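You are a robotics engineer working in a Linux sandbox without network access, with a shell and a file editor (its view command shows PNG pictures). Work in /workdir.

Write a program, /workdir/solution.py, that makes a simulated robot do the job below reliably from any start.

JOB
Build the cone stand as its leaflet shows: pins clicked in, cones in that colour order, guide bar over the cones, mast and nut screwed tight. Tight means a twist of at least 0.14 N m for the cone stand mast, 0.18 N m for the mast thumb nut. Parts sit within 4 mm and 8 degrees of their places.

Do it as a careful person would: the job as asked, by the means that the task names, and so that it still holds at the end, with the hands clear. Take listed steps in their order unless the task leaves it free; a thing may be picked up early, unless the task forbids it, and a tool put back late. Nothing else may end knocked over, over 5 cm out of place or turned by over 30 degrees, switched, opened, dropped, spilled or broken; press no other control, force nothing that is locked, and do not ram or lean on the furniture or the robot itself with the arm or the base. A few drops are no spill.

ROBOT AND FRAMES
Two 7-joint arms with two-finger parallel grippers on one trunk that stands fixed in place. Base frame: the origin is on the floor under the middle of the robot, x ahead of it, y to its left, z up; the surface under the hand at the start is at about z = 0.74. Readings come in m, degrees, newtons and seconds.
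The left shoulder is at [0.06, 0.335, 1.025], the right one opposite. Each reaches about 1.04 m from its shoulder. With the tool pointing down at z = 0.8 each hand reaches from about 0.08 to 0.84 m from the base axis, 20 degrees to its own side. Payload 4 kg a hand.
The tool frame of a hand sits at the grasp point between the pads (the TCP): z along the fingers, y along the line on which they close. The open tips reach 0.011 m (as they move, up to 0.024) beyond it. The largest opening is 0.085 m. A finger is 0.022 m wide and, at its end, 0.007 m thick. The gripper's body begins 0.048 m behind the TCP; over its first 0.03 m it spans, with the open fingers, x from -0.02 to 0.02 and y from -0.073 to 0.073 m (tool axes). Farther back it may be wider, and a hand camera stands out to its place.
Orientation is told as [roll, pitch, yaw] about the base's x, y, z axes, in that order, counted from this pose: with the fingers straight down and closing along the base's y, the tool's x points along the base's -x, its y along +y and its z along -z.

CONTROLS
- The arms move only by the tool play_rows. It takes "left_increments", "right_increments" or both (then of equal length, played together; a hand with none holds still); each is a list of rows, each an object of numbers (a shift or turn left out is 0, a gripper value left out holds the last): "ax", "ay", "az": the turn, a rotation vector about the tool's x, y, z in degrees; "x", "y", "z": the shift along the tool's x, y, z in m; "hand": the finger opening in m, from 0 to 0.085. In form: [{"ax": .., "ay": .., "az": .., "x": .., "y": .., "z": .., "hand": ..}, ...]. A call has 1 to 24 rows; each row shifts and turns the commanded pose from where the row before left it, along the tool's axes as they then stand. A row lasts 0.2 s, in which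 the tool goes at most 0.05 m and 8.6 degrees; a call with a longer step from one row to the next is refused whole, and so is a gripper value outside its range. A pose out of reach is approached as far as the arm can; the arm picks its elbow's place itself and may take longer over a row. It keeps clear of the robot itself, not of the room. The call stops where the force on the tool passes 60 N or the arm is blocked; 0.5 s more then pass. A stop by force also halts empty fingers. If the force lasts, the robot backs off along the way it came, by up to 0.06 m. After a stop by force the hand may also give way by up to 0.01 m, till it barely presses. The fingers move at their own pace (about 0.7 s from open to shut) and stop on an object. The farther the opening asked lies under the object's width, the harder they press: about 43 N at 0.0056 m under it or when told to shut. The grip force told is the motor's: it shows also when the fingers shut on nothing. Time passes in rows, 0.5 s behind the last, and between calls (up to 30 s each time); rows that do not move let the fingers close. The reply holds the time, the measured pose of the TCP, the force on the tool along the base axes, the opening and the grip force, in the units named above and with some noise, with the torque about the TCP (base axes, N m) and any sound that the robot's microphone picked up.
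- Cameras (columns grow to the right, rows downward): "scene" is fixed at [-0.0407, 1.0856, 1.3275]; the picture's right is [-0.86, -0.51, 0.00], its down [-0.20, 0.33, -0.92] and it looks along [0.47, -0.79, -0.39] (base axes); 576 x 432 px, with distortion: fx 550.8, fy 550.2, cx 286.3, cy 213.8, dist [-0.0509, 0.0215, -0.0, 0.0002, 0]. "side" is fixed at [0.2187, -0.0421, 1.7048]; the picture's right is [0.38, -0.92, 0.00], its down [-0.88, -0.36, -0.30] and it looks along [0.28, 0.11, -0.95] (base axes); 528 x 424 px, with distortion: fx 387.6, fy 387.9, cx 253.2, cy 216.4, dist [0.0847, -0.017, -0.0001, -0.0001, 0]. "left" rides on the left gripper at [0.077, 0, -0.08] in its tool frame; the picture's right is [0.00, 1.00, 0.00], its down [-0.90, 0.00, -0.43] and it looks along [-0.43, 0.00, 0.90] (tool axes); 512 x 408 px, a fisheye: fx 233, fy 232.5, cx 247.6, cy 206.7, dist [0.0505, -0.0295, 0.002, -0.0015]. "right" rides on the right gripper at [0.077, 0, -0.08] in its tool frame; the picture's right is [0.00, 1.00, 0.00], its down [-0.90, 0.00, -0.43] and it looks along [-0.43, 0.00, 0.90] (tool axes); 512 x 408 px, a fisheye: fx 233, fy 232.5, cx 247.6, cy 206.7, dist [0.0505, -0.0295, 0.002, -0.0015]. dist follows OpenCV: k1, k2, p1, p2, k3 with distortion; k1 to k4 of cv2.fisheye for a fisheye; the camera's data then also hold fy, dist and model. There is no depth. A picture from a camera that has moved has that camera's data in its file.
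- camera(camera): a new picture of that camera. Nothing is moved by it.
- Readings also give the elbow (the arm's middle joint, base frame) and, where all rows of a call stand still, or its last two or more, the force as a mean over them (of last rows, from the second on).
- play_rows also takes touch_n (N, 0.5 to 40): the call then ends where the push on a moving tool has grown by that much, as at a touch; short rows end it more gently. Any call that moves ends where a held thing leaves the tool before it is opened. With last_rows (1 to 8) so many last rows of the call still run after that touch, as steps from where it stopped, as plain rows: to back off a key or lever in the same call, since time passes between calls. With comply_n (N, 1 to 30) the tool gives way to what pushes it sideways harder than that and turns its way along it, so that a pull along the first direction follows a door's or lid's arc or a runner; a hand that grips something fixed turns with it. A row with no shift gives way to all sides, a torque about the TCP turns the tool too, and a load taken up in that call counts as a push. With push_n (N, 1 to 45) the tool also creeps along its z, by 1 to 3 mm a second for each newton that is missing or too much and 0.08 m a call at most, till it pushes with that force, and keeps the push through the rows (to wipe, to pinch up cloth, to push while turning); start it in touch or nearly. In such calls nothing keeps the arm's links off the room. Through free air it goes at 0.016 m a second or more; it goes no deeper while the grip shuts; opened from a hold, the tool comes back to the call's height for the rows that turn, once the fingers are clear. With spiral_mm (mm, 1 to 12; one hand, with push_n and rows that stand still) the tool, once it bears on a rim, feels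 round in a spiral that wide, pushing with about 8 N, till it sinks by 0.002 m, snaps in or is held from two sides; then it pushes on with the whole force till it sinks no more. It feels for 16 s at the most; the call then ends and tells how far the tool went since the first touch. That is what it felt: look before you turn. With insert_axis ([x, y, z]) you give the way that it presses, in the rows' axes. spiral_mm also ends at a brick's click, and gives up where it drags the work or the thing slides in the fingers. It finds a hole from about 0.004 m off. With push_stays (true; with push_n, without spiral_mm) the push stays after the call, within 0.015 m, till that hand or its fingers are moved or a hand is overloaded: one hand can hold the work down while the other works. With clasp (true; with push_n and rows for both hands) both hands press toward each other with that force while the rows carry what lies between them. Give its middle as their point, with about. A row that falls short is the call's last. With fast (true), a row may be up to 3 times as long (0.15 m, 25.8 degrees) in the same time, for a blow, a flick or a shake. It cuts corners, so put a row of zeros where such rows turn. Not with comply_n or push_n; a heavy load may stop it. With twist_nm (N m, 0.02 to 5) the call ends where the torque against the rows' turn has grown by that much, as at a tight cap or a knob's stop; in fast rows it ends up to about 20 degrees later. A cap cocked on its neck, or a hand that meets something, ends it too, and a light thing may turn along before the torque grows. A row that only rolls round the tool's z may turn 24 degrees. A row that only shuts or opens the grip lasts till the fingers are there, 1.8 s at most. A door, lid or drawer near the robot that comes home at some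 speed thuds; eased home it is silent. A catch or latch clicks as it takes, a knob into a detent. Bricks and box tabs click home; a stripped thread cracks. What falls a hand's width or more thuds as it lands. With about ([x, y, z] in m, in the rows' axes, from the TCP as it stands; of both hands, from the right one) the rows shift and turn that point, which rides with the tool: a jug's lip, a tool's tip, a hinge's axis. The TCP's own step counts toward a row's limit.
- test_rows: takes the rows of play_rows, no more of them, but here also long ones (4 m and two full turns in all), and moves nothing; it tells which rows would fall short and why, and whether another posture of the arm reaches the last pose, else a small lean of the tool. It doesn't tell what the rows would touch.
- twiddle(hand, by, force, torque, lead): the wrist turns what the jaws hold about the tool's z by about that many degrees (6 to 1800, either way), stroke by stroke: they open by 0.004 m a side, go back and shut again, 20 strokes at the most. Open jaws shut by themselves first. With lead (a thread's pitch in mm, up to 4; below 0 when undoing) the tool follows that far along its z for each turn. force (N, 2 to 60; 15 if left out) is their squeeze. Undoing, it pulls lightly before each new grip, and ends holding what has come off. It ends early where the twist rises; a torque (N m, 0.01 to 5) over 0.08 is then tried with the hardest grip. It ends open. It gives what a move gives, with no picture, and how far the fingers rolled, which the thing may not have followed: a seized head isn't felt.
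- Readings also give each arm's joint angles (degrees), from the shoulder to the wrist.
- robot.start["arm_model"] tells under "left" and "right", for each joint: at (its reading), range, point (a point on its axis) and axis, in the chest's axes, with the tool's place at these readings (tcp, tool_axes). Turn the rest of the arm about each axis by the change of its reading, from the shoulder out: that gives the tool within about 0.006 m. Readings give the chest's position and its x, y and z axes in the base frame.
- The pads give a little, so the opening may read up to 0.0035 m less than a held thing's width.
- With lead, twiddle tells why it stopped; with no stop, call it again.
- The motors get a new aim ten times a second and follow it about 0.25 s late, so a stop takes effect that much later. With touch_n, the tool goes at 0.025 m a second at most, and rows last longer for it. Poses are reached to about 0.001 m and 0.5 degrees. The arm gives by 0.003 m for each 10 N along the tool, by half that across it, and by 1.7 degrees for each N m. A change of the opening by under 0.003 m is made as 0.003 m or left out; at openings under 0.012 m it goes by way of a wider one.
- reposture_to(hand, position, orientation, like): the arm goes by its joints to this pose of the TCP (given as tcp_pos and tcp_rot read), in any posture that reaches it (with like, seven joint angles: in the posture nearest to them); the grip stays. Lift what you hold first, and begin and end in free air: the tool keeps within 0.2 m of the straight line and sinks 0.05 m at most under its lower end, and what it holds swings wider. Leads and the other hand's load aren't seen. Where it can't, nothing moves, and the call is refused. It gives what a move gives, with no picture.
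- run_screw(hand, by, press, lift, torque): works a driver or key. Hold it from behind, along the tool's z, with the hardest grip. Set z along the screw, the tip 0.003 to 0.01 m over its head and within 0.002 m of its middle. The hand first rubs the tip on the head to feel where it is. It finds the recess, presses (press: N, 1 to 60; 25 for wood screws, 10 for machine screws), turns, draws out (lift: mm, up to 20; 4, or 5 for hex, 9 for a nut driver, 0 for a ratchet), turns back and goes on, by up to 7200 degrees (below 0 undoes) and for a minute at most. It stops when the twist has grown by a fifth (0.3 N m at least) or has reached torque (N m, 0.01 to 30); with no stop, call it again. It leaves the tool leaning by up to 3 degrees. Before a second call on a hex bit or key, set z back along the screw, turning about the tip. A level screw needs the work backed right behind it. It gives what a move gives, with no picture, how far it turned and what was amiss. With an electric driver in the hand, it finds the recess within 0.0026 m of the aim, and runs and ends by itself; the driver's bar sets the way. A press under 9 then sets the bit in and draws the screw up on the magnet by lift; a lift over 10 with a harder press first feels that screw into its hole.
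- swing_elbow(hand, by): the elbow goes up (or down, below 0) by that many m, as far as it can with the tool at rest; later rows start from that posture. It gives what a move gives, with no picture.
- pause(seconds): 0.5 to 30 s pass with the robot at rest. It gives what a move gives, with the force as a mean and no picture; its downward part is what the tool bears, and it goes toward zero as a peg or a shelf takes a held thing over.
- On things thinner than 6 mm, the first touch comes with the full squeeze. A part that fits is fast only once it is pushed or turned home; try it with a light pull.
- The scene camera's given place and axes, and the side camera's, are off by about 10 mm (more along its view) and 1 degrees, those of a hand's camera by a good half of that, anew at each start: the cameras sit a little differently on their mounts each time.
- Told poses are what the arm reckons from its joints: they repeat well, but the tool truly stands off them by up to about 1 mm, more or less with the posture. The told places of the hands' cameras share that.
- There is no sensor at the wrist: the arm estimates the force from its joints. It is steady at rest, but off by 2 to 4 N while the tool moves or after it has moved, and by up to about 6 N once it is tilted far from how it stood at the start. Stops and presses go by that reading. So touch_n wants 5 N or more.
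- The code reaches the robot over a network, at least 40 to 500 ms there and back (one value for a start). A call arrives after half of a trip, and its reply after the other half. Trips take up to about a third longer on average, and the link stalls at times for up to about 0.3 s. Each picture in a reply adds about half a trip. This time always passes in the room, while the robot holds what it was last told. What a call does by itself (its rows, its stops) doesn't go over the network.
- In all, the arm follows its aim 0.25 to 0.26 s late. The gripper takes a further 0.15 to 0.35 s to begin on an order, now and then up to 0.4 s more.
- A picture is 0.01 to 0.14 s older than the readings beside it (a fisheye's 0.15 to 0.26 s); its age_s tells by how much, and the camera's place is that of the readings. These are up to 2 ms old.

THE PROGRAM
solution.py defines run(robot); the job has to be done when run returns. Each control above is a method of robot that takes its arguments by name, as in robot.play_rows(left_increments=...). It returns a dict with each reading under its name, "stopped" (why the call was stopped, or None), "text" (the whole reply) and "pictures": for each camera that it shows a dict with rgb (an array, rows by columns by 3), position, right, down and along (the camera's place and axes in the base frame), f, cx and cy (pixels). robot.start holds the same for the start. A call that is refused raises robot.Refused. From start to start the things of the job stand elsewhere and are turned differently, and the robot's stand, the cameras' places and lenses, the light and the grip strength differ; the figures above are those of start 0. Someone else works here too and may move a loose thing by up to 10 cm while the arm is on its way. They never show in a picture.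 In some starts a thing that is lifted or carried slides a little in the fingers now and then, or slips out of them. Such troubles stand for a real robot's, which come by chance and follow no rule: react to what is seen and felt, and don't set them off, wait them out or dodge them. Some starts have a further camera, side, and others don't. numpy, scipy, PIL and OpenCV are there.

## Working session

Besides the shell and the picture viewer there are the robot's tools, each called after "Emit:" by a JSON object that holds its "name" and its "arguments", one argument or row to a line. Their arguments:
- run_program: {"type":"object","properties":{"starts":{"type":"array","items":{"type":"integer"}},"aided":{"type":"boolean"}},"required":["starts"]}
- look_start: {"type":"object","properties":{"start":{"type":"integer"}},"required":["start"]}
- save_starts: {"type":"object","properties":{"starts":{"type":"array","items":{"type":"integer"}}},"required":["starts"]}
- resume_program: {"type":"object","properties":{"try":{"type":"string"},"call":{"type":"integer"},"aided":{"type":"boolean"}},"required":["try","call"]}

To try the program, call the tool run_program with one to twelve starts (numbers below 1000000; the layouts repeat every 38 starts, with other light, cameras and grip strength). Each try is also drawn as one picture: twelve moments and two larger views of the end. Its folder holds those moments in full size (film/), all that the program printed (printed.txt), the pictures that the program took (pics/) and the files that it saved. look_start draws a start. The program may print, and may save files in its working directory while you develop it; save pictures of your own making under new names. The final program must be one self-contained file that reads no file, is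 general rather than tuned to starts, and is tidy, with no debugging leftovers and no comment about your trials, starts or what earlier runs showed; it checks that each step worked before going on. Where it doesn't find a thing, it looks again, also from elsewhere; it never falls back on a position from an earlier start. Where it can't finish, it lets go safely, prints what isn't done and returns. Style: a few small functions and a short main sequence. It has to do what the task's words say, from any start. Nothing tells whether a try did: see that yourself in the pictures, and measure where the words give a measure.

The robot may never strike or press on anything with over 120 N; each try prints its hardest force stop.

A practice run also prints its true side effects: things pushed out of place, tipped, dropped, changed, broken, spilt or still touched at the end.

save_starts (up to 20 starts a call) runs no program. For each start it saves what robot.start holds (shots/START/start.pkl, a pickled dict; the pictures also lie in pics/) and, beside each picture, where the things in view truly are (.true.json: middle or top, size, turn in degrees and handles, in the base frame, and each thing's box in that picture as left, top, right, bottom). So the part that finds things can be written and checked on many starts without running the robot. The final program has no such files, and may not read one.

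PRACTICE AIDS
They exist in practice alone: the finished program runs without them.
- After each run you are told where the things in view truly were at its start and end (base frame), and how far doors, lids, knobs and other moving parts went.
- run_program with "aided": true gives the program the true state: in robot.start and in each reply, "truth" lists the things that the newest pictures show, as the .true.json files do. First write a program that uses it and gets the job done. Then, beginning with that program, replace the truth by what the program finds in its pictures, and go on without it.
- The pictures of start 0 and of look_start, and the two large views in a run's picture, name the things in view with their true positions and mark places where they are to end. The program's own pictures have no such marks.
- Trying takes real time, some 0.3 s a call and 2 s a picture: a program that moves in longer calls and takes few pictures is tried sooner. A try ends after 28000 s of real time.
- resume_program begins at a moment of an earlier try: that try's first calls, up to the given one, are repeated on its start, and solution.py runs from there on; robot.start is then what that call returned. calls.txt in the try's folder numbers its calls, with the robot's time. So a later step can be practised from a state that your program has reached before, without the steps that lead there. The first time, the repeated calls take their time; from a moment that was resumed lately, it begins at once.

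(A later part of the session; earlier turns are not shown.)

```bash
cd /workdir && cat src/60_job*
```

```text
# ---------------------------------------------------------------- the steps

SURVEY = np.array([(0.47, 0.18, 1.07, -160, 0), (0.52, 0.16, 1.07, -90, 15), (0.47, 0.22, 1.07, -20, 5),
                   (0.66, 0.16, 1.07, -10, 25), (0.55, 0.12, 1.07, 75, 15)])


class Job:
    def __init__(self, robot):
        self.hands = [Hand(robot, "left"), Hand(robot, "right")]
        self.scene = Scene(robot, self.hands)
        self.tried = []  # the hands and leans taken so far in this step
        self.random, self.aside = np.random.default_rng(0), 0  # to look from elsewhere for what wasn't found

    def way(self, hand, goal):
        balls = laden_balls(hand.pose, hand.opening, hand.held)
        return route(hand, hand.pose, goal, balls, self.scene.known(but=hand.held))

    def travel(self, hand, goal):
        """Brings a hand to a pose, with the other hand out of the way."""
        for other in self.hands:
            if other is not hand and np.linalg.norm(other.pose[:3] - other.rest[:3]) > 0.05:
                self.park(other)
        if hand.twisted() and not hand.held:
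            self.park(hand)
        poses = self.way(hand, goal)
        if poses is None:
            raise Setback(f"the {hand.name} hand finds no clear way")
        hand.go(*poses)
        hand.hover = goal[2]

    def park(self, hand):
        aside = np.r_[hand.rest[:3], hand.pose[3:]]
        for goal in (aside, hand.rest)[::1 if hand.twisted() else -1]:
            poses = self.way(hand, goal)
            if poses is not None:
                hand.move(*poses)
                break
        if np.linalg.norm(hand.pose[:3] - hand.rest[:3]) > 0.1:
            raise Setback(f"the {hand.name} hand can't get out of the way")
        if hand.twisted():
            note("UNTWIST", hand.name, hand.joints)  # dev
            hand.untwist()
            note("   ->", hand.joints, hand.pose)  # dev

    def survey(self):
        """Looks over the table from high up till all the kit is found, and at what has fallen from close by."""
        views = []
        for _ in range(2):
            for hand in sorted(self.hands, key=lambda hand: -np.linalg.norm(hand.pose[:3] - hand.rest[:3])):
                for pose in [] if hand.held else (SURVEY + self.aside) * [1, hand.side, 1, hand.side, 1]:
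                    if hand.strain(pose) < 1:
                        self.travel(hand, pose)
                        views.append(self.scene.look(hand, "survey"))
            missing = self.scene.take_stock(views)
            if not missing:
                break
            self.aside = self.random.uniform((-0.03, -0.05, -0.08, -20, 0), (0.08, 0.15, 0, 20, 0))
        else:
            raise Setback(f"the {missing[0].kind} is nowhere to be seen")
        self.aside = 0
        for thing in self.scene.loose():
            if thing.fallen:
                self.scene.measure_fallen(thing, self.look_round(thing), views)
        note("stock", [(t.kind, error(t)) for t in self.scene.known()])  # dev
        return views

    def look_round(self, thing):
        """Pictures of a thing from close by and from all sides, by both hands."""
        views, middle = [], thing.world(UP[:3] * thing.height / 2)
        for hand in [hand for hand in self.hands if not hand.held]:
            for turn in (120, 40, -40, -120):
                poses = np.array([np.r_[middle[:2] + back * (hand.shoulder[:2] - middle[:2]), z,
                                        hand.bearing(middle) + turn * hand.side, 0]
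                                  for back in np.arange(0, 0.4, 0.04) for z in (0.86, 0.9, 0.94)])
                clear = clearance(poses, hand_balls(hand.opening), self.scene.known())
                for pose in poses[(hand.strain(poses) < 0.97) & (clear > 0.03)][:1]:
                    if self.way(hand, pose) is not None:
                        self.travel(hand, pose)
                        views.append(self.scene.look(hand, "calibrate"))
        return views

    def prepare(self):
        """Finds the kit, and from close views of the base how the cameras truly sit."""
        for hand in self.hands:
            hand.go(np.r_[hand.pose[:2], 1.08, hand.pose[3:]])
        self.scene.calibrate(self.survey() + self.look_round(self.scene.base))
        note("mounts", np.array(self.scene.mounts) * [57, 57, 57, 1e3, 1e3, 1e3], self.scene.cone_order)  # dev

    def confirm(self, hand, thing):
        gone = self.scene.confirm(self.scene.look(hand, "confirm " + thing.kind), thing.root())
        if gone:
            raise Setback(f"the {gone[0].kind} has been moved")

    def pick(self, hand, thing, hold, heading):
        """Takes the thing and lifts it clear of its seat."""
        self.tried.append((hand, hold.lean))
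        pose = hand_pose(thing.pose, hold, heading)
        self.travel(hand, pose + UP * max(over(thing, pose), min(TRAVEL - pose[2], 0.1)))
        hand.grip(hold.opening)
        self.confirm(hand, thing)
        pose = hand_pose(thing.pose, hold, heading)
        hand.go(pose + UP * over(thing, pose), within=0.001)
        self.confirm(hand, thing)
        if hold.turn is not None or thing.lying():
            heading += (thing.pose[3] - heading + 90) % 180 - 90
        pose = hand_pose(thing.pose, hold, heading)
        if hand.lower(pose + UP * 0.001, touch=8) > 0.004:
            raise Setback(f"the fingers met something at the {thing.kind}")
        hand.go(pose, within=0.0008)
        hand.grip(0)
        if not -0.004 < hand.opening - hold.width < 0.003:
            note("opening", hand.opening)  # dev
            if thing.seat and hand.opening < hold.width / 2:
                thing.seat, thing.lost = None, True
            raise Setback(f"the fingers missed the {thing.kind}")
        raised = pose + UP * lift(thing)
        hand.take(thing, hold)
        self.scene.look(hand, "gripped")  # dev
        hand.move(pose + UP * 0.015, step=0.008)
        hand.go(raised)
        self.scene.look(hand, "lifted")  # dev

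    def fetch(self, thing, goal, rise):
        """Picks the thing up so that it can be taken to the goal, if need be by way of a better place on the table."""
        for _ in range(5):
            others = self.scene.known(but=thing)
            takes = list(grasps(self.hands, thing, others, self.tried))
            cost, hand, hold, heading = plan_transfer(thing, takes, goal, rise, others)
            awkward = cost + 20 * (thing.fallen and thing.kind not in BLOCK_SEATS)
            relay_cost, spot, first = plan_relay(self.hands, thing, takes if awkward > 12 else [], goal, rise, others)
            if relay_cost + 5 < awkward:
                note("relay", thing.kind, round(cost, 1), round(relay_cost, 1), spot, first[0].name, first[1].offset, first[1].lean, first[2])  # dev
                self.pick(first[0], thing, *first[1:])
                self.set_down(first[0], spot)
                self.tried = []
            elif cost < np.inf:
                note("plan", thing.kind, round(cost, 1), hand.name, hold.offset[2].round(3), hold.lean, heading, hand.joints)  # dev
                self.pick(hand, thing, hold, heading)
                return hand
            elif not self.push_free(thing):
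                break
        raise Setback(f"no hand can bring the {thing.kind}")

    def push_free(self, thing):
        """Pushes a fallen thing out of a tight spot and looks where it lies then. Tells if there was a way to."""
        stroke = thing.fallen and plan_push(self.hands, thing, self.scene.known(but=thing))
        if not stroke:
            return False
        hand, start, end = stroke
        note("push", thing.kind, thing.pose, hand.name, start, end)  # dev
        hand.grip(0)
        self.travel(hand, start + UP * 0.06)
        hand.go(start + UP * 0.02, within=0.001)
        if hand.lower(start) < 0.004:
            hand.move(np.r_[end[:2], start[2:]], step=0.005, touch_n=7)
        note("pushed", hand.pose, hand.reply["stopped"])  # dev
        self.scene.look(hand, "fitted pushed")  # dev
        hand.go(hand.pose + UP * 0.06)
        thing.lost = True
        self.survey()
        return True

    def carry(self, hand, goal, rise):
        """Brings the held thing to so far over the goal, and tells the heading that it took for it."""
        others = self.scene.known(but=hand.held)
        headings, costs = rate_headings(hand, Thing(hand.held.kind, goal), hand.hold, rise, others)
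        for i in np.argsort(costs + abs(headings - hand.pose[3]) / 200)[:4]:
            pose = hand_pose(goal, hand.hold, headings[i]) + UP * rise
            if costs[i] < np.inf and self.way(hand, pose) is not None:
                self.travel(hand, pose)
                return headings[i]
        raise Setback(f"the {hand.name} hand can't bring the {hand.held.kind} to its place")

    def set_down(self, hand, spot):
        """Puts the held thing on the table, and looks where it has come to rest."""
        pose = hand_pose(spot, hand.hold, self.carry(hand, spot, 0.06))
        hand.go(pose + UP * 0.03)
        self.scene.look(hand, "lowering")  # dev
        hand.lower(pose - UP * 0.008)
        note("set down", round((hand.pose[2] - pose[2]) * 1000, 1))  # dev
        thing = hand.held
        self.release(hand)
        self.scene.look(hand, "fitted down")  # dev
        thing.pose, thing.laid = spot.copy(), axes(*spot[3:])[:, 2]
        thing.fallen, thing.lost = thing.lying(), thing.lying() and thing.kind != "nut"
        self.survey()

    def put_aside(self, hand):
        """Puts the held thing on a free spot, upright if the grip allows; a mast or pin is laid down."""
        thing, others = hand.held, self.scene.known(but=hand.held)
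        attitudes = [*ATTITUDES[thing.kind][::-1], (thing.height, 180)]
        if thing.kind in BLOCK_SEATS:
            attitudes = [(LYING[thing.kind][0], min(max(69 - hand.hold.lean, 51 + hand.hold.lean), 90))]
        for most, (z, lean), heading in product((9, np.inf), attitudes, range(0, 360, 45)):
            for spot in free_spots(thing, (TABLE + z, heading, lean), others):
                if (rate_headings(hand, Thing(thing.kind, spot), hand.hold, 0.06, others)[1] < most).any():
                    return self.set_down(hand, spot)

    def release(self, hand):
        thing = hand.let_go()
        hand.grip(hand.hold.opening)
        hand.go(hand.pose + UP * over(thing, hand.pose))

    def check_mast(self, hand):
        """Lays the held mast down for a new grip if it has tipped in the fingers. Some grips hide its foot."""
        slide, tilt = mast_in_hand(self.scene.look(hand, "mast"), hand) if hand.hold.lean < 0 else (0, 0)
        note("mast in hand", slide, tilt)  # dev
        if abs(tilt) > (7 if slide > 0.008 else 20):
            lean = min(hand.hold.lean - tilt, -36)  # any steeper, and it would lean on the gripper's body
            hand.hold = hand.hold._replace(offset=hand.hold.offset + UP[:3] * slide, lean=lean)
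            hand.read(hand.reply)
            self.put_aside(hand)
            raise Setback("the mast had tipped in the fingers")

    def feel_rim(self, hand, seated, rim, aside):
        """Sets the held part down just beside its seat, and tells how much higher than thought the hand is then."""
        beside = seated + np.r_[aside, rim, 0, 0]
        hand.go(np.r_[beside[:2], hand.pose[2], beside[3:]])
        higher = hand.lower(beside - UP * 0.012) - 0.012
        note("rim", round(higher * 1000, 1))  # dev
        if higher < -0.009:
            raise Setback(f"the {hand.held.kind} doesn't meet its seat")
        return higher

    def peck(self, hand, aim, rim, count, spacing):
        """Lowers the held part where it meets its seat, and further to each side till it sinks in. Tells if it did."""
        depth = np.clip(rim / 2, 0.0028, 0.008)
        for number in range(count):
            spot = aim + np.r_[spacing * np.sqrt(number) * axes(137.5 * number)[:, 0], 0, 0]
            hand.rise_to(aim[2] + 0.005)
            hand.go(spot + UP * 0.005, within=0.0008)
            hand.lower(spot - UP * (rim + 0.008))
            if 0.0004 < aim[2] - hand.pose[2] < depth:
                hand.lower(spot - UP * (rim + 0.008), touch=10)
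            note("peck", number, (hand.pose - aim)[:3] * 1000)  # dev
            if aim[2] - hand.pose[2] > depth:
                return True
        return False

    def spiral(self, hand, aim):
        """Slides the held stud round on the base till it sinks in. Tells if it did."""
        hand.rise_to(aim[2] + 0.005)
        hand.go(aim + UP * 0.005)
        hand.lower(aim - UP * 0.012)
        hand.play([{}] * 2, push_n=8, spiral_mm=6, insert_axis=(-hand.axes[2]).tolist())
        note("spiral", (hand.pose - aim)[:3] * 1000, hand.reply["stopped"])  # dev
        return aim[2] - hand.pose[2] > 0.0042

    def find_hole(self, hand, seated, rim):
        """Feels the held stud into its hole in the base, and rights the part if it has pivoted in the fingers."""
        inward = self.scene.base.pose[:2] - seated[:2]
        aim = seated + UP * (rim + self.feel_rim(hand, seated, rim, 0.008 * inward / np.linalg.norm(inward)))
        sunk = self.peck(hand, aim, 0.005, 36, 0.0007) or self.spiral(hand, aim)
        if not sunk or aim[2] - hand.pose[2] > rim + 0.0035:
            raise Setback(f"the {hand.held.kind} doesn't find its hole")
        ahead = axes(seated[3])[:, 0]
        pivoted = (seated - hand.pose)[:3] @ ahead
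        if abs(pivoted) > 0.002:
            hand.shift(ahead * (pivoted - 0.002 * np.sign(pivoted)))

    def slip_on(self, hand, seated, rim):
        """Lowers the held part all the way over its post."""
        if rim < 0.01:
            seated = seated + UP * self.feel_rim(hand, seated, rim, 0.006 * axes(seated[3])[:2, 1])
        if not self.peck(hand, seated + UP * rim, rim, *((12, 0.0022) if rim > 0.05 else (40, 0.0007))):
            raise Setback(f"the {hand.held.kind} doesn't find its post")
        for touch in (8, 12):
            if hand.pose[2] > seated[2] + 0.002:
                hand.lower(np.r_[(seated if rim > 0.05 else hand.pose)[:2], seated[2] - 0.009, seated[3:]], touch)
                note("deeper", touch, (hand.pose - seated)[:3] * 1000)  # dev
        if hand.pose[2] > seated[2] + 0.007:
            raise Setback(f"the {hand.held.kind} doesn't go down on its post")
        if hand.held.kind == "nut" and hand.pose[2] < seated[2] - 0.003:
            hand.held.pose = hand.held.flipped()
            hand.take(hand.held, hand.hold)
            raise Setback("the nut is upside down, for its thread doesn't catch")

    def press(self, hand, most):
        """Presses down till just past a snap, or so far at most, and eases off. Tells if it snapped."""
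        start, pressed, snapped = hand.pose.copy(), np.zeros(3), 0
        for _ in range(22):
            shift = np.r_[start[:2] - hand.pose[:2], -0.003]
            hand.shift(shift, np.zeros(3))
            pressed += shift
            snapped += bool(snapped or "snap" in hand.reply["text"])
            if snapped > 2 or hand.force[2] > 48 or hand.pose[2] < start[2] - most:
                break
        note("click", snapped, (hand.pose - start)[:3] * 1000, hand.force)  # dev
        hand.shift(*[(UP[:3] * (hand.pose[2] - start[2]) - pressed) / 2] * 2)
        return snapped > 0

    def press_top(self, hand, pin):
        """Clicks a pin in with the lowest edge of the shut fingertips, for it has slid between them."""
        heading, lean = hand.pose[3:]
        behind = 0.011 * (np.sin(np.radians(lean)) - np.sign(round(lean)) * np.cos(np.radians(lean)))
        pose = np.r_[pin.pose[:3] - behind * axes(heading)[:, 0], heading, lean] + UP * (pin.height + pad_corner(lean))
        hand.go(pose + UP * 0.02, within=0.001)
        hand.grip(0)
        met = hand.lower(pose - UP * 0.006) > 0.003
        note("top", met, (hand.pose - pose)[:3] * 1000)  # dev
        home = met and (self.press(hand, 0.012) or hand.pose[2] < pose[2] + 0.002)
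        hand.go(pose + UP * 0.02)
        if not home:
            pin.seat, pin.lost = None, True
            raise Setback("the pin doesn't click in")

    def fit(self, kind, hole, z, rim):
        """Puts a part of this kind on its seat, z over the table, which it meets so much higher, and lets go."""
        base = self.scene.base
        seat, rise = (*hole, z, -90), rim + (0.045 if kind in BLOCK_SEATS else 0.014)  # a stud may slide in the grip
        for thing in self.scene.known():
            in_place = thing.kind == kind and np.linalg.norm((thing.pose - base.place(*seat))[:3]) < 0.008
            if in_place and not thing.held and (thing.seat or kind not in BLOCK_SEATS):
                return self.scene.seat(thing, seat)
        hand = next((hand for hand in self.hands if hand.held), None)
        hand = hand or self.fetch(self.scene.next_part(kind), base.place(*seat), rise)
        thing, heading = hand.held, self.carry(hand, base.place(*seat), rise)
        if kind == "mast":
            self.check_mast(hand)
        self.confirm(hand, base)
        note("   joints", hand.pose, hand.joints)  # dev
        seated = hand_pose(base.place(*seat), hand.hold, heading)
        if kind in ("mast", "pin"):
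            self.find_hole(hand, seated, rim)
        else:
            self.slip_on(hand, seated, rim)
        home = kind != "pin" or self.press(hand, 0.01)
        self.scene.look(hand, "seated")  # dev
        self.release(hand)
        self.scene.seat(thing, seat)
        if not home:
            self.press_top(hand, thing)
        self.scene.look(hand, "fitted " + kind)  # dev

    def plan_strokes(self, thing, width, low):
        """The hand, hold and first and last heading for the longest strokes round an upright part."""
        others = [other for other in self.scene.known(but=thing) if other.kind != "bar"]
        for lean, least in ((0, 120), (10, 100), (18, 90), (25, 80), (32, 50)):
            for hand in sorted(self.hands, key=lambda hand: np.linalg.norm(hand.shoulder - thing.pose[:3])):
                hold = hold_at(thing, width, low, lean)
                headings, costs = rate_headings(hand, thing, hold, 0, others)
                headings = headings[(costs < 4) & (abs(headings - hand.bearing(thing.pose)) < 145)]
                longest = max(np.split(headings, np.flatnonzero(np.diff(headings) > 10) + 1), key=len)
                if len(longest) and longest[-1] - longest[0] >= least:
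                    return hand, hold, longest[-1], longest[0]
        raise Setback(f"no hand can turn the {thing.kind}")

    def screw(self, kind, grip, degrees, pitch, tight):
        """Turns the part in strokes by so many degrees in all; if tight, on till its twist has stopped three."""
        thing = self.scene.fitted(kind)
        hand, hold, first, last = self.plan_strokes(thing, *grip)
        note("strokes", hand.name, hold.lean, first, last, hand.joints)  # dev
        middle = hand_pose(thing.pose, hold, (first + last) / 2)
        self.travel(hand, middle + UP * over(thing, middle))
        hand.grip(hold.width + 0.012)
        self.confirm(hand, thing)
        if hand.lower(hand_pose(thing.pose, hold, middle[3])) > 0.004:
            raise Setback(f"the fingers met something at the {kind}")
        stops = 0
        while (stops < 3 and thing.turned < degrees + 1400) if tight else thing.turned < degrees - 10:
            start = hand_pose(thing.pose, hold, first) - UP * pitch * min(thing.turned, degrees) / 360
            hand.go(start, within=0.001)
            hand.grip(0)
            if abs(hand.opening - hold.width) > 0.004:
                if hand.opening < hold.width / 2 and thing.turned < degrees / 2:
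                    thing.seat, thing.lost, thing.turned = None, True, 0
                raise Setback(f"the fingers missed the {kind}")
            ending = tight and thing.turned > degrees - 90
            sweep = min(first - last, 90 if ending else degrees - 70 * tight - thing.turned)
            count = int(sweep / (5 if ending else 8.4 if hold.lean else 20)) + 1
            stroke = [row(turn=-sweep / count * tool_axes(start)[2])] * count
            stopped = hand.play(stroke, about=[0, 0, PAD], twist_nm=0.3)
            done = first - hand.pose[3]
            thing.turned += done
            note("  stroke", round(thing.turned), round(done), hand.opening, hand.reply[hand.name + "_grasp_force"], hand.reply[hand.name + "_torque"], bool(stopped), "crack" in hand.reply["text"], hand.joints)  # dev
            stops += bool(stopped) and thing.turned > degrees
            hand.grip(hold.width + 0.012)
            if not hold.lean and done > 20:
                hand.play([row(turn=[0, 0, -done / count])] * count)
        hand.go(np.r_[hand.pose[:3], middle[3:]])
        hand.go(hand.pose + UP * over(thing, hand.pose))
        self.scene.look(hand, "stroke")  # dev
        if tight and stops < 3:
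            raise Setback(f"the {kind} doesn't get tight")

    def square_bar(self):
        """Pushes the bar's stem round to where it should lie, and shuts the jaws on it there."""
        bar = self.scene.fitted("bar")
        turns = spaced(skew(bar, self.survey()), 0, 6)
        options = []
        for hand, lean, way in product(self.hands, (0, 15, 25, 35), (0, 180)):
            hold = bar_hold(True, lean, way)
            for heading, cost in zip(*rate_headings(hand, bar, hold, 0.035, self.scene.known(but=bar))):
                arc = np.array([hand_pose(bar.place(0, 0, 0, turn), hold, heading + turn) for turn in turns])
                if cost < np.inf and hand.strain(arc + UP * 0.035).max() < 1:
                    options.append((cost + LEANS[lean], hand, hold, arc))
        if not options:
            raise Setback("no hand can reach the guide bar")
        _, hand, hold, arc = min(options, key=lambda option: option[0])
        note("square", hand.name, arc[-1], turns[0])  # dev
        self.travel(hand, arc[0] + UP * 0.035)
        hand.grip(0.045)
        self.scene.look(hand, "square")  # dev
        if hand.lower(arc[0]) > 0.004:
            raise Setback("the fingers met something at the guide bar")
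        hand.go(*arc, within=0.0006)
        hand.grip(0)
        note("shut on stem", hand.opening, hand.force, hand.reply[hand.name + "_torque"])  # dev
        if abs(hand.opening - hold.width) > 0.002:
            raise Setback("the jaws don't shut on the guide bar's stem")
        hand.grip(0.03)
        hand.go(arc[-1] + UP * 0.035)
        self.scene.look(hand, "squared")  # dev

    def inspect(self):
        """Looks whether the bar and the cones sit in their places."""
        views = self.survey()
        note("skew", skew(self.scene.fitted("bar"), views))  # dev
        if abs(skew(self.scene.fitted("bar"), views)) > 7:
            raise Setback("the guide bar is askew")
        missing = self.scene.missed([self.scene.fitted(colour) for colour in COLOURS], views)
        if missing:
            raise Setback(f"the {missing[0].kind} cone isn't in its place")

    def mount_mast(self):
        """Sets the mast in and screws it tight."""
        self.fit("mast", MAST_HOLE, 0.011, 0.005)
        self.screw("mast", COLLAR, 1450, 0.00125, tight=True)

    def start_nut(self):
        """Sets the nut on and runs it down to where the bar can only just be turned, for the nut drags it along."""
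        self.fit("nut", MAST_HOLE, 0.224, 0.008)
        self.screw("nut", GRIPS["nut"][0], 2120, 0.001, tight=False)

    def back_off(self, hand):
        if not hand.held and hand.opening < 0.06:
            hand.grip(max(hand.opening, 0.01) + 0.012)
        hand.rise_to(hand.hover)

    def recover(self, failures):
        """After a setback, gets the hands clear, finds what was lost, and puts a held part down for a new grip."""
        for hand in self.hands:
            self.back_off(hand)
        for thing in self.scene.loose():
            thing.lost = thing.fallen
        self.survey()
        for hand in self.hands:
            if hand.held and (hand.held.kind not in BLOCK_SEATS or failures > 1):
                self.put_aside(hand)

    def attempt(self, step, *args):
        self.tried, reason = [], None
        for failures in range(7):
            try:
                if failures:
                    print(f"Trying again because {reason}.")
                    self.recover(failures)
                return step(*args)
            except Setback as setback:
                note("SETBACK", setback, [hand.joints for hand in self.hands])  # dev
                reason = str(setback)
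        raise Setback(reason)

    def withdraw(self):
        """Puts down whatever is held and takes the hands away from the work."""
        for action in (self.back_off, lambda hand: hand.held and self.put_aside(hand), self.park):
            for hand in self.hands:
                with suppress(Setback):
                    action(hand)


def steps(job):
    yield "finding the kit", job.prepare
    yield "the mast", job.mount_mast
    for number, hole in enumerate(PIN_HOLES, 1):
        yield f"pin {number}", job.fit, "pin", hole, 0.006, 0.010
    for number, hole in enumerate(PIN_HOLES, 1):
        yield f"holder {number}", job.fit, "holder", hole, 0.016, 0.070
    for colour, hole in zip(job.scene.cone_order, PIN_HOLES):
        yield f"the {colour} cone", job.fit, colour, hole, 0.021, 0.065
    yield "the guide bar", job.fit, "bar", MAST_HOLE, 0.206, 0.026
    yield "running the nut down", job.start_nut
    yield "turning the bar over the cones", job.square_bar
    yield "screwing the nut tight", job.screw, "nut", GRIPS["nut"][0], 2190, 0.001, True
    yield "the last look", job.inspect


def run(robot):
    job = Job(robot)
    remaining = steps(job)
    for name, *step in remaining:
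        try:
            job.attempt(*step)
        except Setback as setback:
            print(f"Stopped because {setback}. Not done:", ", ".join([name, *(later[0] for later in remaining)]))
    job.withdraw()
```

```bash
cd /workdir && cat src/10_head* src/20_things* src/30_hand*
```

```text
"""Builds the cone stand: mast, pins, holders, cones, guide bar and nut, in the leaflet's order.

Lengths are in metres and angles in degrees. A pose is (x, y, z, heading, lean). That of a thing is
taken at its foot, and it stands upright at lean 0. That of a hand is taken between the pad ends; its
camera is on the side of the heading, and the fingers lean that way. The jaws close along a level line.
"""
from collections import namedtuple
from contextlib import suppress
from itertools import permutations, product

import cv2
import numpy as np
from scipy.sparse.csgraph import dijkstra
from scipy.spatial.transform import Rotation

TABLE = 0.74
UP = np.array([0, 0, 1.0, 0, 0])


class Setback(Exception):
    """A step went wrong and may be tried again after a new look."""


def axes(heading, lean=0.0):
    """The forward, left and up axes of a pose, as columns."""
    heading, lean = np.broadcast_arrays(np.radians(heading), np.radians(lean))
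    out = np.stack([np.cos(heading), np.sin(heading), 0 * heading], -1)
    cos, sin = np.cos(lean)[..., None], np.sin(lean)[..., None]
    forward, up = out * cos + UP[:3] * sin, UP[:3] * cos - out * sin
    return np.stack([forward, np.cross(up, forward), up], -1)


def spaced(start, end, step):
    count = np.ceil(np.linalg.norm(np.subtract(end, start)) / step)
    return np.linspace(start, end, int(count) + 1)


# ---------------------------------------------------------------- the kit

def disc(z0, z1, r0, r1=None):
    return 0, 0, 0, 0, z0, z1, r0, r1 or r0


def box(x, y, length, width, z0, z1, corner=1):
    return x, y, length / 2 - corner, width / 2 - corner, z0, z1, corner, corner


COLOURS = ["orange", "teal", "pink"]
SCENERY = ["leaflet", "frame"]
SHAPES = {kind: np.array(slabs) / 1000 for kind, slabs in {
    "table": [box(0, 0, 4000, 4000, -100, 0)],
    "base": [box(0, 0, 206, 114.5, 4.5, 16, corner=12.5)],
    "block": [box(0, 0, 190, 44, 2, 25, corner=5)],
    "mast": [disc(12, 38, 12), disc(38, 195, 5), disc(195, 200, 9), disc(200, 226, 3)],
    "pin": [disc(10, 79, 6.3), disc(0, 10, 4)],
    "holder": [disc(1, 5, 26.5), disc(5, 42, 12.3), disc(42, 45, 10)],
    "bar": [disc(1, 11.5, 10.7), box(30, 0, 60, 12.6, 1, 9), box(60, 0, 16.4, 160, 0, 9)],
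    "nut": [disc(4, 15, 11.6)],
    "leaflet": [box(96 + 11 * step, 220, 196 - 22 * step, 880, 38 * step, 38 * step + 38) for step in range(7)],
    # The wooden frame of another kit, which may lie beside this one and looks much like the nut at its corners.
    "frame": [box(0, y, 179, 14, 0, 18) for y in (-82.5, 82.5)] + [box(x, 0, 14, 179, 0, 18) for x in (-82.5, 82.5)],
    # The leaflet's two dark red pictures, up its slope and to the left.
    "print": [box(222, 150, 24, 86, 0, 1), box(63, -102, 38, 123, 0, 1, corner=6),
              box(34, -102, 40, 123, 0, 1, corner=6)],
    **dict.fromkeys(COLOURS, [disc(4.5, 82.5, 25.4, 16.6), disc(0, 4.5, 26.5), disc(82.5, 98, 13, 11)])}.items()}
MAST_HOLE = (0, 0.0385)
PIN_HOLES = [(-0.07, -0.0215), (0, -0.0215), (0.07, -0.0215)]
BLOCK_SEATS = {"mast": [(0.07, 0, 0.016)], "pin": [(0.015, 0, 0.016), (-0.03, 0, 0.016), (-0.075, 0, 0.016)]}
LEAFLET_LEAN = 60.3
DRAWN_CONES = [(0.043, 0.121, 0), (0.042, 0.101, 0), (0.038, 0.083, 0)]  # on the leaflet, in the order of PIN_HOLES

# The height of the foot and the lean of a part that lies on its side.
LYING = {"mast": (0.012, 91), "pin": (0.006, 90), "holder": (0.026, 110.5), "nut": (0.0125, 90),
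         **dict.fromkeys(COLOURS, (0.0263, 96.6))}
ATTITUDES = {"bar": [(0, 0)], **{kind: [lying, (0, 0)] for kind, lying in LYING.items()}}

# Leans of the hand against an upright part, each with a cost. The steep ones serve for fallen parts.
LEANS = {0: 0, 15: 0.5, 25: 1.3, 35: 2.5, 45: 4, 55: 6, 65: 9}
STEEP_LEANS = {55: 0, 90: 0, -90: 0, -40: 0.5, 65: 0.5, 45: 0.5, -50: 1, -25: 1,
               **dict.fromkeys((75, 105, 120, 135, 150, -65, -77, -105, -120, -135), 1.5)}

# Places to take a part, best first: its width there and the height of the pads' lowest edge on it.
# Studs are taken low, so that they don't pivot in the fingers while they feel for their holes.
GRIPS = {"mast": [(0.010, low) for low in (0.041, 0.048, 0.056)],
         "pin": [(0.012, low) for low in (0.032, 0.046, 0.060)],
         "holder": [(0.025, 0.024)], "nut": [(0.025, 0.0015)], **dict.fromkeys(COLOURS, [(0.022, 0.088)])}
LYING_GRIPS = {"mast": [(0.010, low) for low in (0.045, 0.065, 0.09, 0.125, 0.16)],
               "pin": [(0.012, low) for low in (0.032, 0.018, 0.046, 0.060, 0.004)],
               "holder": [(0.025, 0.015), (0.025, 0.025)], "nut": [(0.025, -0.002)],
               **dict.fromkeys(COLOURS, [(0.043, 0.035), (0.022, 0.085), (0.038, 0.056), (0.047, 0.014)])}
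COLLAR = (0.018, 0.186)


def outline_distance(slab, local, z):
    """Level distance from points in a thing's own frame to a slab's outline at height z; inside is below 0."""
    x, y, half_length, half_width, z0, z1, r0, r1 = slab
    dx, dy = abs(local[..., 0] - x) - half_length, abs(local[..., 1] - y) - half_width
    radius = r0 + (r1 - r0) * np.clip((z - z0) / max(z1 - z0, 1e-9), 0, 1)
    return np.hypot(np.maximum(dx, 0), np.maximum(dy, 0)) + np.minimum(np.maximum(dx, dy), 0) - radius


def rim(slab, step, least):
    """Points round a slab without its rounding, at height 0, and the outward direction at each."""
    x, y, half_length, half_width, _, _, radius, _ = slab
    corners = np.repeat([(1, -1), (1, 1), (-1, 1), (-1, -1), (1, -1)], 2, axis=0)[1:] * (half_length, half_width)
    knots = np.c_[corners, np.arange(9) // 2 * np.pi / 2 * radius]
    arcs = np.r_[0, np.cumsum(np.linalg.norm(np.diff(knots, axis=0), axis=1))]
    along = np.linspace(0, arcs[-1], max(int(arcs[-1] / step), least), endpoint=False)
    dx, dy, turn = (np.interp(along, arcs, column) for column in knots.T)
    return np.c_[x + dx, y + dy, 0 * dx], axes(np.degrees(turn / radius))[..., 0]


def rings(slab, step, rise, least):
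    """Closed lines of points round a slab, from its foot to its top."""
    inner, ways = rim(slab, step, least)
    z, radius = np.linspace(slab[[4, 6]], slab[[5, 7]], int((slab[5] - slab[4]) / rise) + 2).T[..., None, None]
    return inner + radius * ways + z * UP[:3]


def core(slabs):
    """Points a little under the sides of the slabs."""
    return np.concatenate([np.concatenate(rings(slab * [1, 1, 1, 1, 1, 1, 0.7, 0.7], 0.02, 0.01, 6)) for slab in slabs])


class Thing:
    def __init__(self, kind, pose=None, seat=None):
        self.kind, self.slabs, self.height = kind, SHAPES[kind], SHAPES[kind][:, 5].max()
        self.pose = np.array(np.zeros(5) if pose is None else pose, float)
        self.seat = seat  # the thing that it sits in, and its place there
        self.home = None  # where it was first found
        self.laid = np.zeros(3)  # the way that its top pointed when a hand put it down
        self.lost, self.held, self.fallen, self.turned = pose is None and not seat, False, False, 0

    def root(self):
        return self.seat[0] if self.seat else self

    def place(self, x, y, z=0.0, turn=0.0):
        """The pose of something that stands at (x, y, z) of this thing's frame."""
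        return self.pose + np.r_[axes(*self.pose[3:]) @ [x, y, z], turn, 0]

    def local(self, points):
        return (points - self.pose[:3]) @ axes(*self.pose[3:])

    def distance(self, points):
        local = self.local(points)
        z = local[..., 2]
        return np.min([np.hypot(np.maximum(outline_distance(slab, local, z), 0), z - np.clip(z, slab[4], slab[5]))
                       for slab in self.slabs], axis=0)

    def world(self, local):
        return self.pose[:3] + local @ axes(*self.pose[3:]).T

    def skin(self):
        """Points all over its sides, in its own frame."""
        return np.concatenate([np.concatenate(rings(slab, 0.02, 0.015, 8)) for slab in self.slabs])

    def flipped(self):
        """Its pose when turned end over end."""
        return np.r_[self.world(UP[:3] * self.height), self.pose[3] + 180, 180 - self.pose[4]]

    def lying(self):
        return abs(self.pose[4]) > 45

    def top(self):
        return self.pose[2] + (self.slabs[:, 6].max() if self.lying() else self.height)


TABLE_TOP = Thing("table", UP * TABLE)


# ---------------------------------------------------------------- the hands

PAD = 0.012  # from the TCP to the middle of the pad ends
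UPPER_ARM, FOREARM, HAND_LENGTH = 0.4208, 0.3143, 0.3095 + PAD
PAD_BALLS = 20

# How a hand holds a part: where the pad ends are from its foot (forward, left, up), the hand's lean
# while the part is upright, the part's width, the hand's heading less the part's if that matters,
# and how wide the jaws open round it.
Hold = namedtuple("Hold", "offset lean width turn opening")


def tool_axes(poses):
    return axes(poses[..., 3], poses[..., 4]) * [1, -1, -1]


def hand_balls(opening):
    """Balls (x, y, z, radius) in the tool's axes that fill the hand; the pads come first."""
    gap = 500 * opening
    rods = [((x, side * (gap + 5), 6), (x, side * (gap + 5), -22), 5) for side in (-1, 1) for x in (-6, 6)]
    links = [(gap + 14, -34), (gap + 26, -40), (53 + gap / 4, -76), (32, -100), (14, -80), (gap + 14, -34)]
    rods += [((x, side * a[0], a[1]), (x, side * b[0], b[1]), 10)
             for side in (-1, 1) for x in (-9, 9) for a, b in zip(links, links[1:])]
    rods += [((0, -22, z), (0, 22, z), 19) for z in (-80, -100)]
    rods += [((0, 0, -130), (0, 0, -160), 41), ((0, 0, -190), (0, 0, -330), 47)]
    rods += [((-52, -8, z), (-52, 8, z), 17) for z in (-124, -146)]
    rods += [((77, 0, -113), (84, 0, -116), 19), ((70, 0, -122), (40, 0, -134), 14)]
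    rods += [((x, -36, -171), (x, 36, -171), 17) for x in (50, 68)]
    return np.array([[*point, radius] for a, b, radius in rods for point in spaced(a, b, 1.4 * radius)]) / 1000


def row(shift=(0, 0, 0), turn=(0, 0, 0)):
    return dict(zip(("x", "y", "z", "ax", "ay", "az"), np.round([*shift, *turn], 6).tolist()))


class Hand:
    def __init__(self, robot, name):
        self.robot, self.name = robot, name
        self.side = 1 if name == "left" else -1
        self.shoulder = np.array([0.06, 0.335 * self.side, 1.025])
        self.rest = np.array([0.43, 0.53 * self.side, 1.09, 0, 0])
        self.held, self.hold, self.mount = None, None, np.zeros(6)
        self.hover = 1.08  # the height at which its last way through free air ended
        self.read(robot.start)

    def read(self, reply):
        self.reply = reply
        self.axes = Rotation.from_euler("xyz", reply[self.name + "_tcp_rot"], degrees=True).as_matrix() * [-1, 1, -1]
        self.tcp = np.array(reply[self.name + "_tcp_pos"])
        self.force = np.array(reply[self.name + "_contact_force"])
        self.opening = reply[self.name + "_grip_width"]
        self.joints = reply[self.name + "_joint angles"]
        heading = np.degrees(np.arctan2(self.axes[0, 1], -self.axes[1, 1]))
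        wound = self.bearing(self.tcp) - self.side * self.joints[6]
        lean = np.degrees(np.arctan2(self.axes[2, 0], -self.axes[2, 2]))
        self.pose = np.r_[self.tcp + PAD * self.axes[:, 2], heading + 360 * round((wound - heading) / 360), lean]
        if self.held:
            turn, tilt = self.hold.turn or 0, lean - self.hold.lean
            foot = self.pose[:3] - axes(heading, tilt) @ self.hold.offset
            self.held.pose = np.r_[foot, heading - turn, tilt * np.cos(np.radians(turn))]

    def take(self, thing, hold):
        """Notes how the thing, where it is now, lies in the shut fingers."""
        tilt = thing.pose[4] * np.cos(np.radians(thing.pose[3] - self.pose[3]))
        offset = (self.pose[:3] - thing.pose[:3]) @ axes(self.pose[3], tilt) * [1, 0, 1]
        self.held, self.hold = thing, hold._replace(offset=offset, lean=self.pose[4] - tilt)
        thing.seat, thing.held, thing.laid = None, True, np.zeros(3)
        self.read(self.reply)

    def bearing(self, points):
        return np.degrees(np.arctan2(points[..., 1] - self.shoulder[1], points[..., 0] - self.shoulder[0]))

    def strain(self, poses):
        """How near the arm, elbow up, is to the end of its reach or of a joint, or to upright; 1 is the end."""
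        tool = tool_axes(poses)
        wrist = poses[..., :3] - HAND_LENGTH * tool[..., 2]
        length = np.linalg.norm(wrist - self.shoulder, axis=-1)
        slope = np.degrees(np.arcsin((wrist[..., 2] - self.shoulder[2]) / length))
        upper, fore = (np.degrees(np.arccos(np.clip((length ** 2 + a ** 2 - b ** 2) / (2 * length * a), -1, 1)))
                       for a, b in ((UPPER_ARM, FOREARM), (FOREARM, UPPER_ARM)))
        seen = np.swapaxes(axes(self.bearing(wrist), slope - fore), -1, -2) @ tool
        swivel, bend, roll = np.degrees([np.arctan2(seen[..., 1, 2], -seen[..., 2, 2]),
                                         np.arccos(np.clip(seen[..., 0, 2], -1, 1)),
                                         np.arctan2(seen[..., 0, 1], seen[..., 0, 0])])
        roll = roll + 360 * np.round((poses[..., 3] - self.bearing(wrist) - roll) / 360)
        return np.max([abs(length - 0.498) / 0.218, (slope + upper - 30) / 52,
                       abs(swivel) / 130, abs(bend - 64) / 48, abs(roll) / 166], axis=0)

    def play(self, rows, **options):
        """Plays the rows and tells why they were stopped, if so."""
        for first in range(0, len(rows), 24):
            try:
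                self.read(self.robot.play_rows(**{self.name + "_increments": rows[first:first + 24]}, **options))
            except self.robot.Refused as refusal:
                raise Setback(f"a move of the {self.name} hand was refused: {refusal}") from refusal
            stopped = self.reply["stopped"]
            if stopped and not options: note("STOPPED", self.reply["time"], stopped, self.pose, self.force)  # dev
            if self.held and (self.opening < self.hold.width / 2 or "left the tool" in (stopped or "")):
                thing = self.let_go()
                thing.lost = True
                raise Setback(f"the {thing.kind} slipped out of the fingers")
            if stopped:
                return stopped
        return None

    def move(self, *poses, step=0.04, **options):
        rows, last, tcp, tool = [], self.pose, self.tcp, self.axes
        for pose in poses:
            count = int(max(np.linalg.norm(pose[:3] - last[:3]) / step, np.linalg.norm(pose[3:] - last[3:]) / 7.8)) + 1
            for between in np.linspace(last, pose, count + 1)[1:]:
                new_tool = tool_axes(between)
                new_tcp = between[:3] - PAD * new_tool[:, 2]
                rows.append(row((new_tcp - tcp) @ tool, Rotation.from_matrix(tool.T @ new_tool).as_rotvec(degrees=True)))
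                tcp, tool = new_tcp, new_tool
            last = pose
        return self.play(rows, **options)

    def go(self, *poses, within=0.003):
        """Moves through free air and makes sure that the hand arrives."""
        for _ in range(3):
            stopped = self.move(*poses)
            off, turned = np.linalg.norm(self.pose[:3] - poses[-1][:3]), abs(self.pose[3:] - poses[-1][3:]).max()
            if stopped or off > 0.015 or turned > 5:
                note("HELD UP", stopped, self.pose, poses[-1], self.joints, [l for l in self.reply['text'].splitlines() if 'reach' in l])  # dev
                raise Setback(f"the {self.name} hand was held up on its way")
            if off < within and turned < 1000 * within:
                return
            poses = poses[-1:]

    def shift(self, *shifts, **options):
        return self.play([row(np.array(shift) @ self.axes) for shift in shifts], **options)

    def rise_to(self, z):
        if self.pose[2] < z - 0.001:
            self.shift(*np.diff(spaced(self.pose[2], z, 0.02))[:, None] * UP[:3])

    def lower(self, pose, touch=7):
        """Goes down to the pose till it touches something, and tells how far above it the hand is."""
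        stopped = self.move(pose, step=0.005, touch_n=touch)
        left = self.pose[2] - pose[2]
        if left > 0.0015 and not stopped:
            self.shift(UP[:3] * left)
        return left

    def let_go(self):
        thing, self.held = self.held, None
        thing.held = False
        return thing

    def grip(self, opening):
        self.play([{"hand": float(opening)}])

    def twisted(self):
        """Whether the shoulder or the wrist has flipped, or the elbow has swung far out of the arm's upright plane."""
        plane = axes(self.bearing(self.pose[:3] - HAND_LENGTH * self.axes[:, 2]))
        aside = (self.reply[self.name + "_elbow"] - self.shoulder) @ plane[:, 1]
        return min(self.joints[1], self.joints[5]) < 0 or abs(aside) > 0.12

    def untwist(self):
        """At the resting pose, brings the arm into its plain posture."""
        aside = -self.side * float(self.bearing(self.rest))
        try:
            self.read(self.robot.reposture_to(hand=self.name, position=(self.rest + PAD * UP)[:3].tolist(),
                                              orientation=[0, 0, 180], like=[aside, 15, 0, 80, 0, 85, -aside]))
        except self.robot.Refused:
            self.read(self.robot.swing_elbow(hand=self.name, by=0.3))
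```

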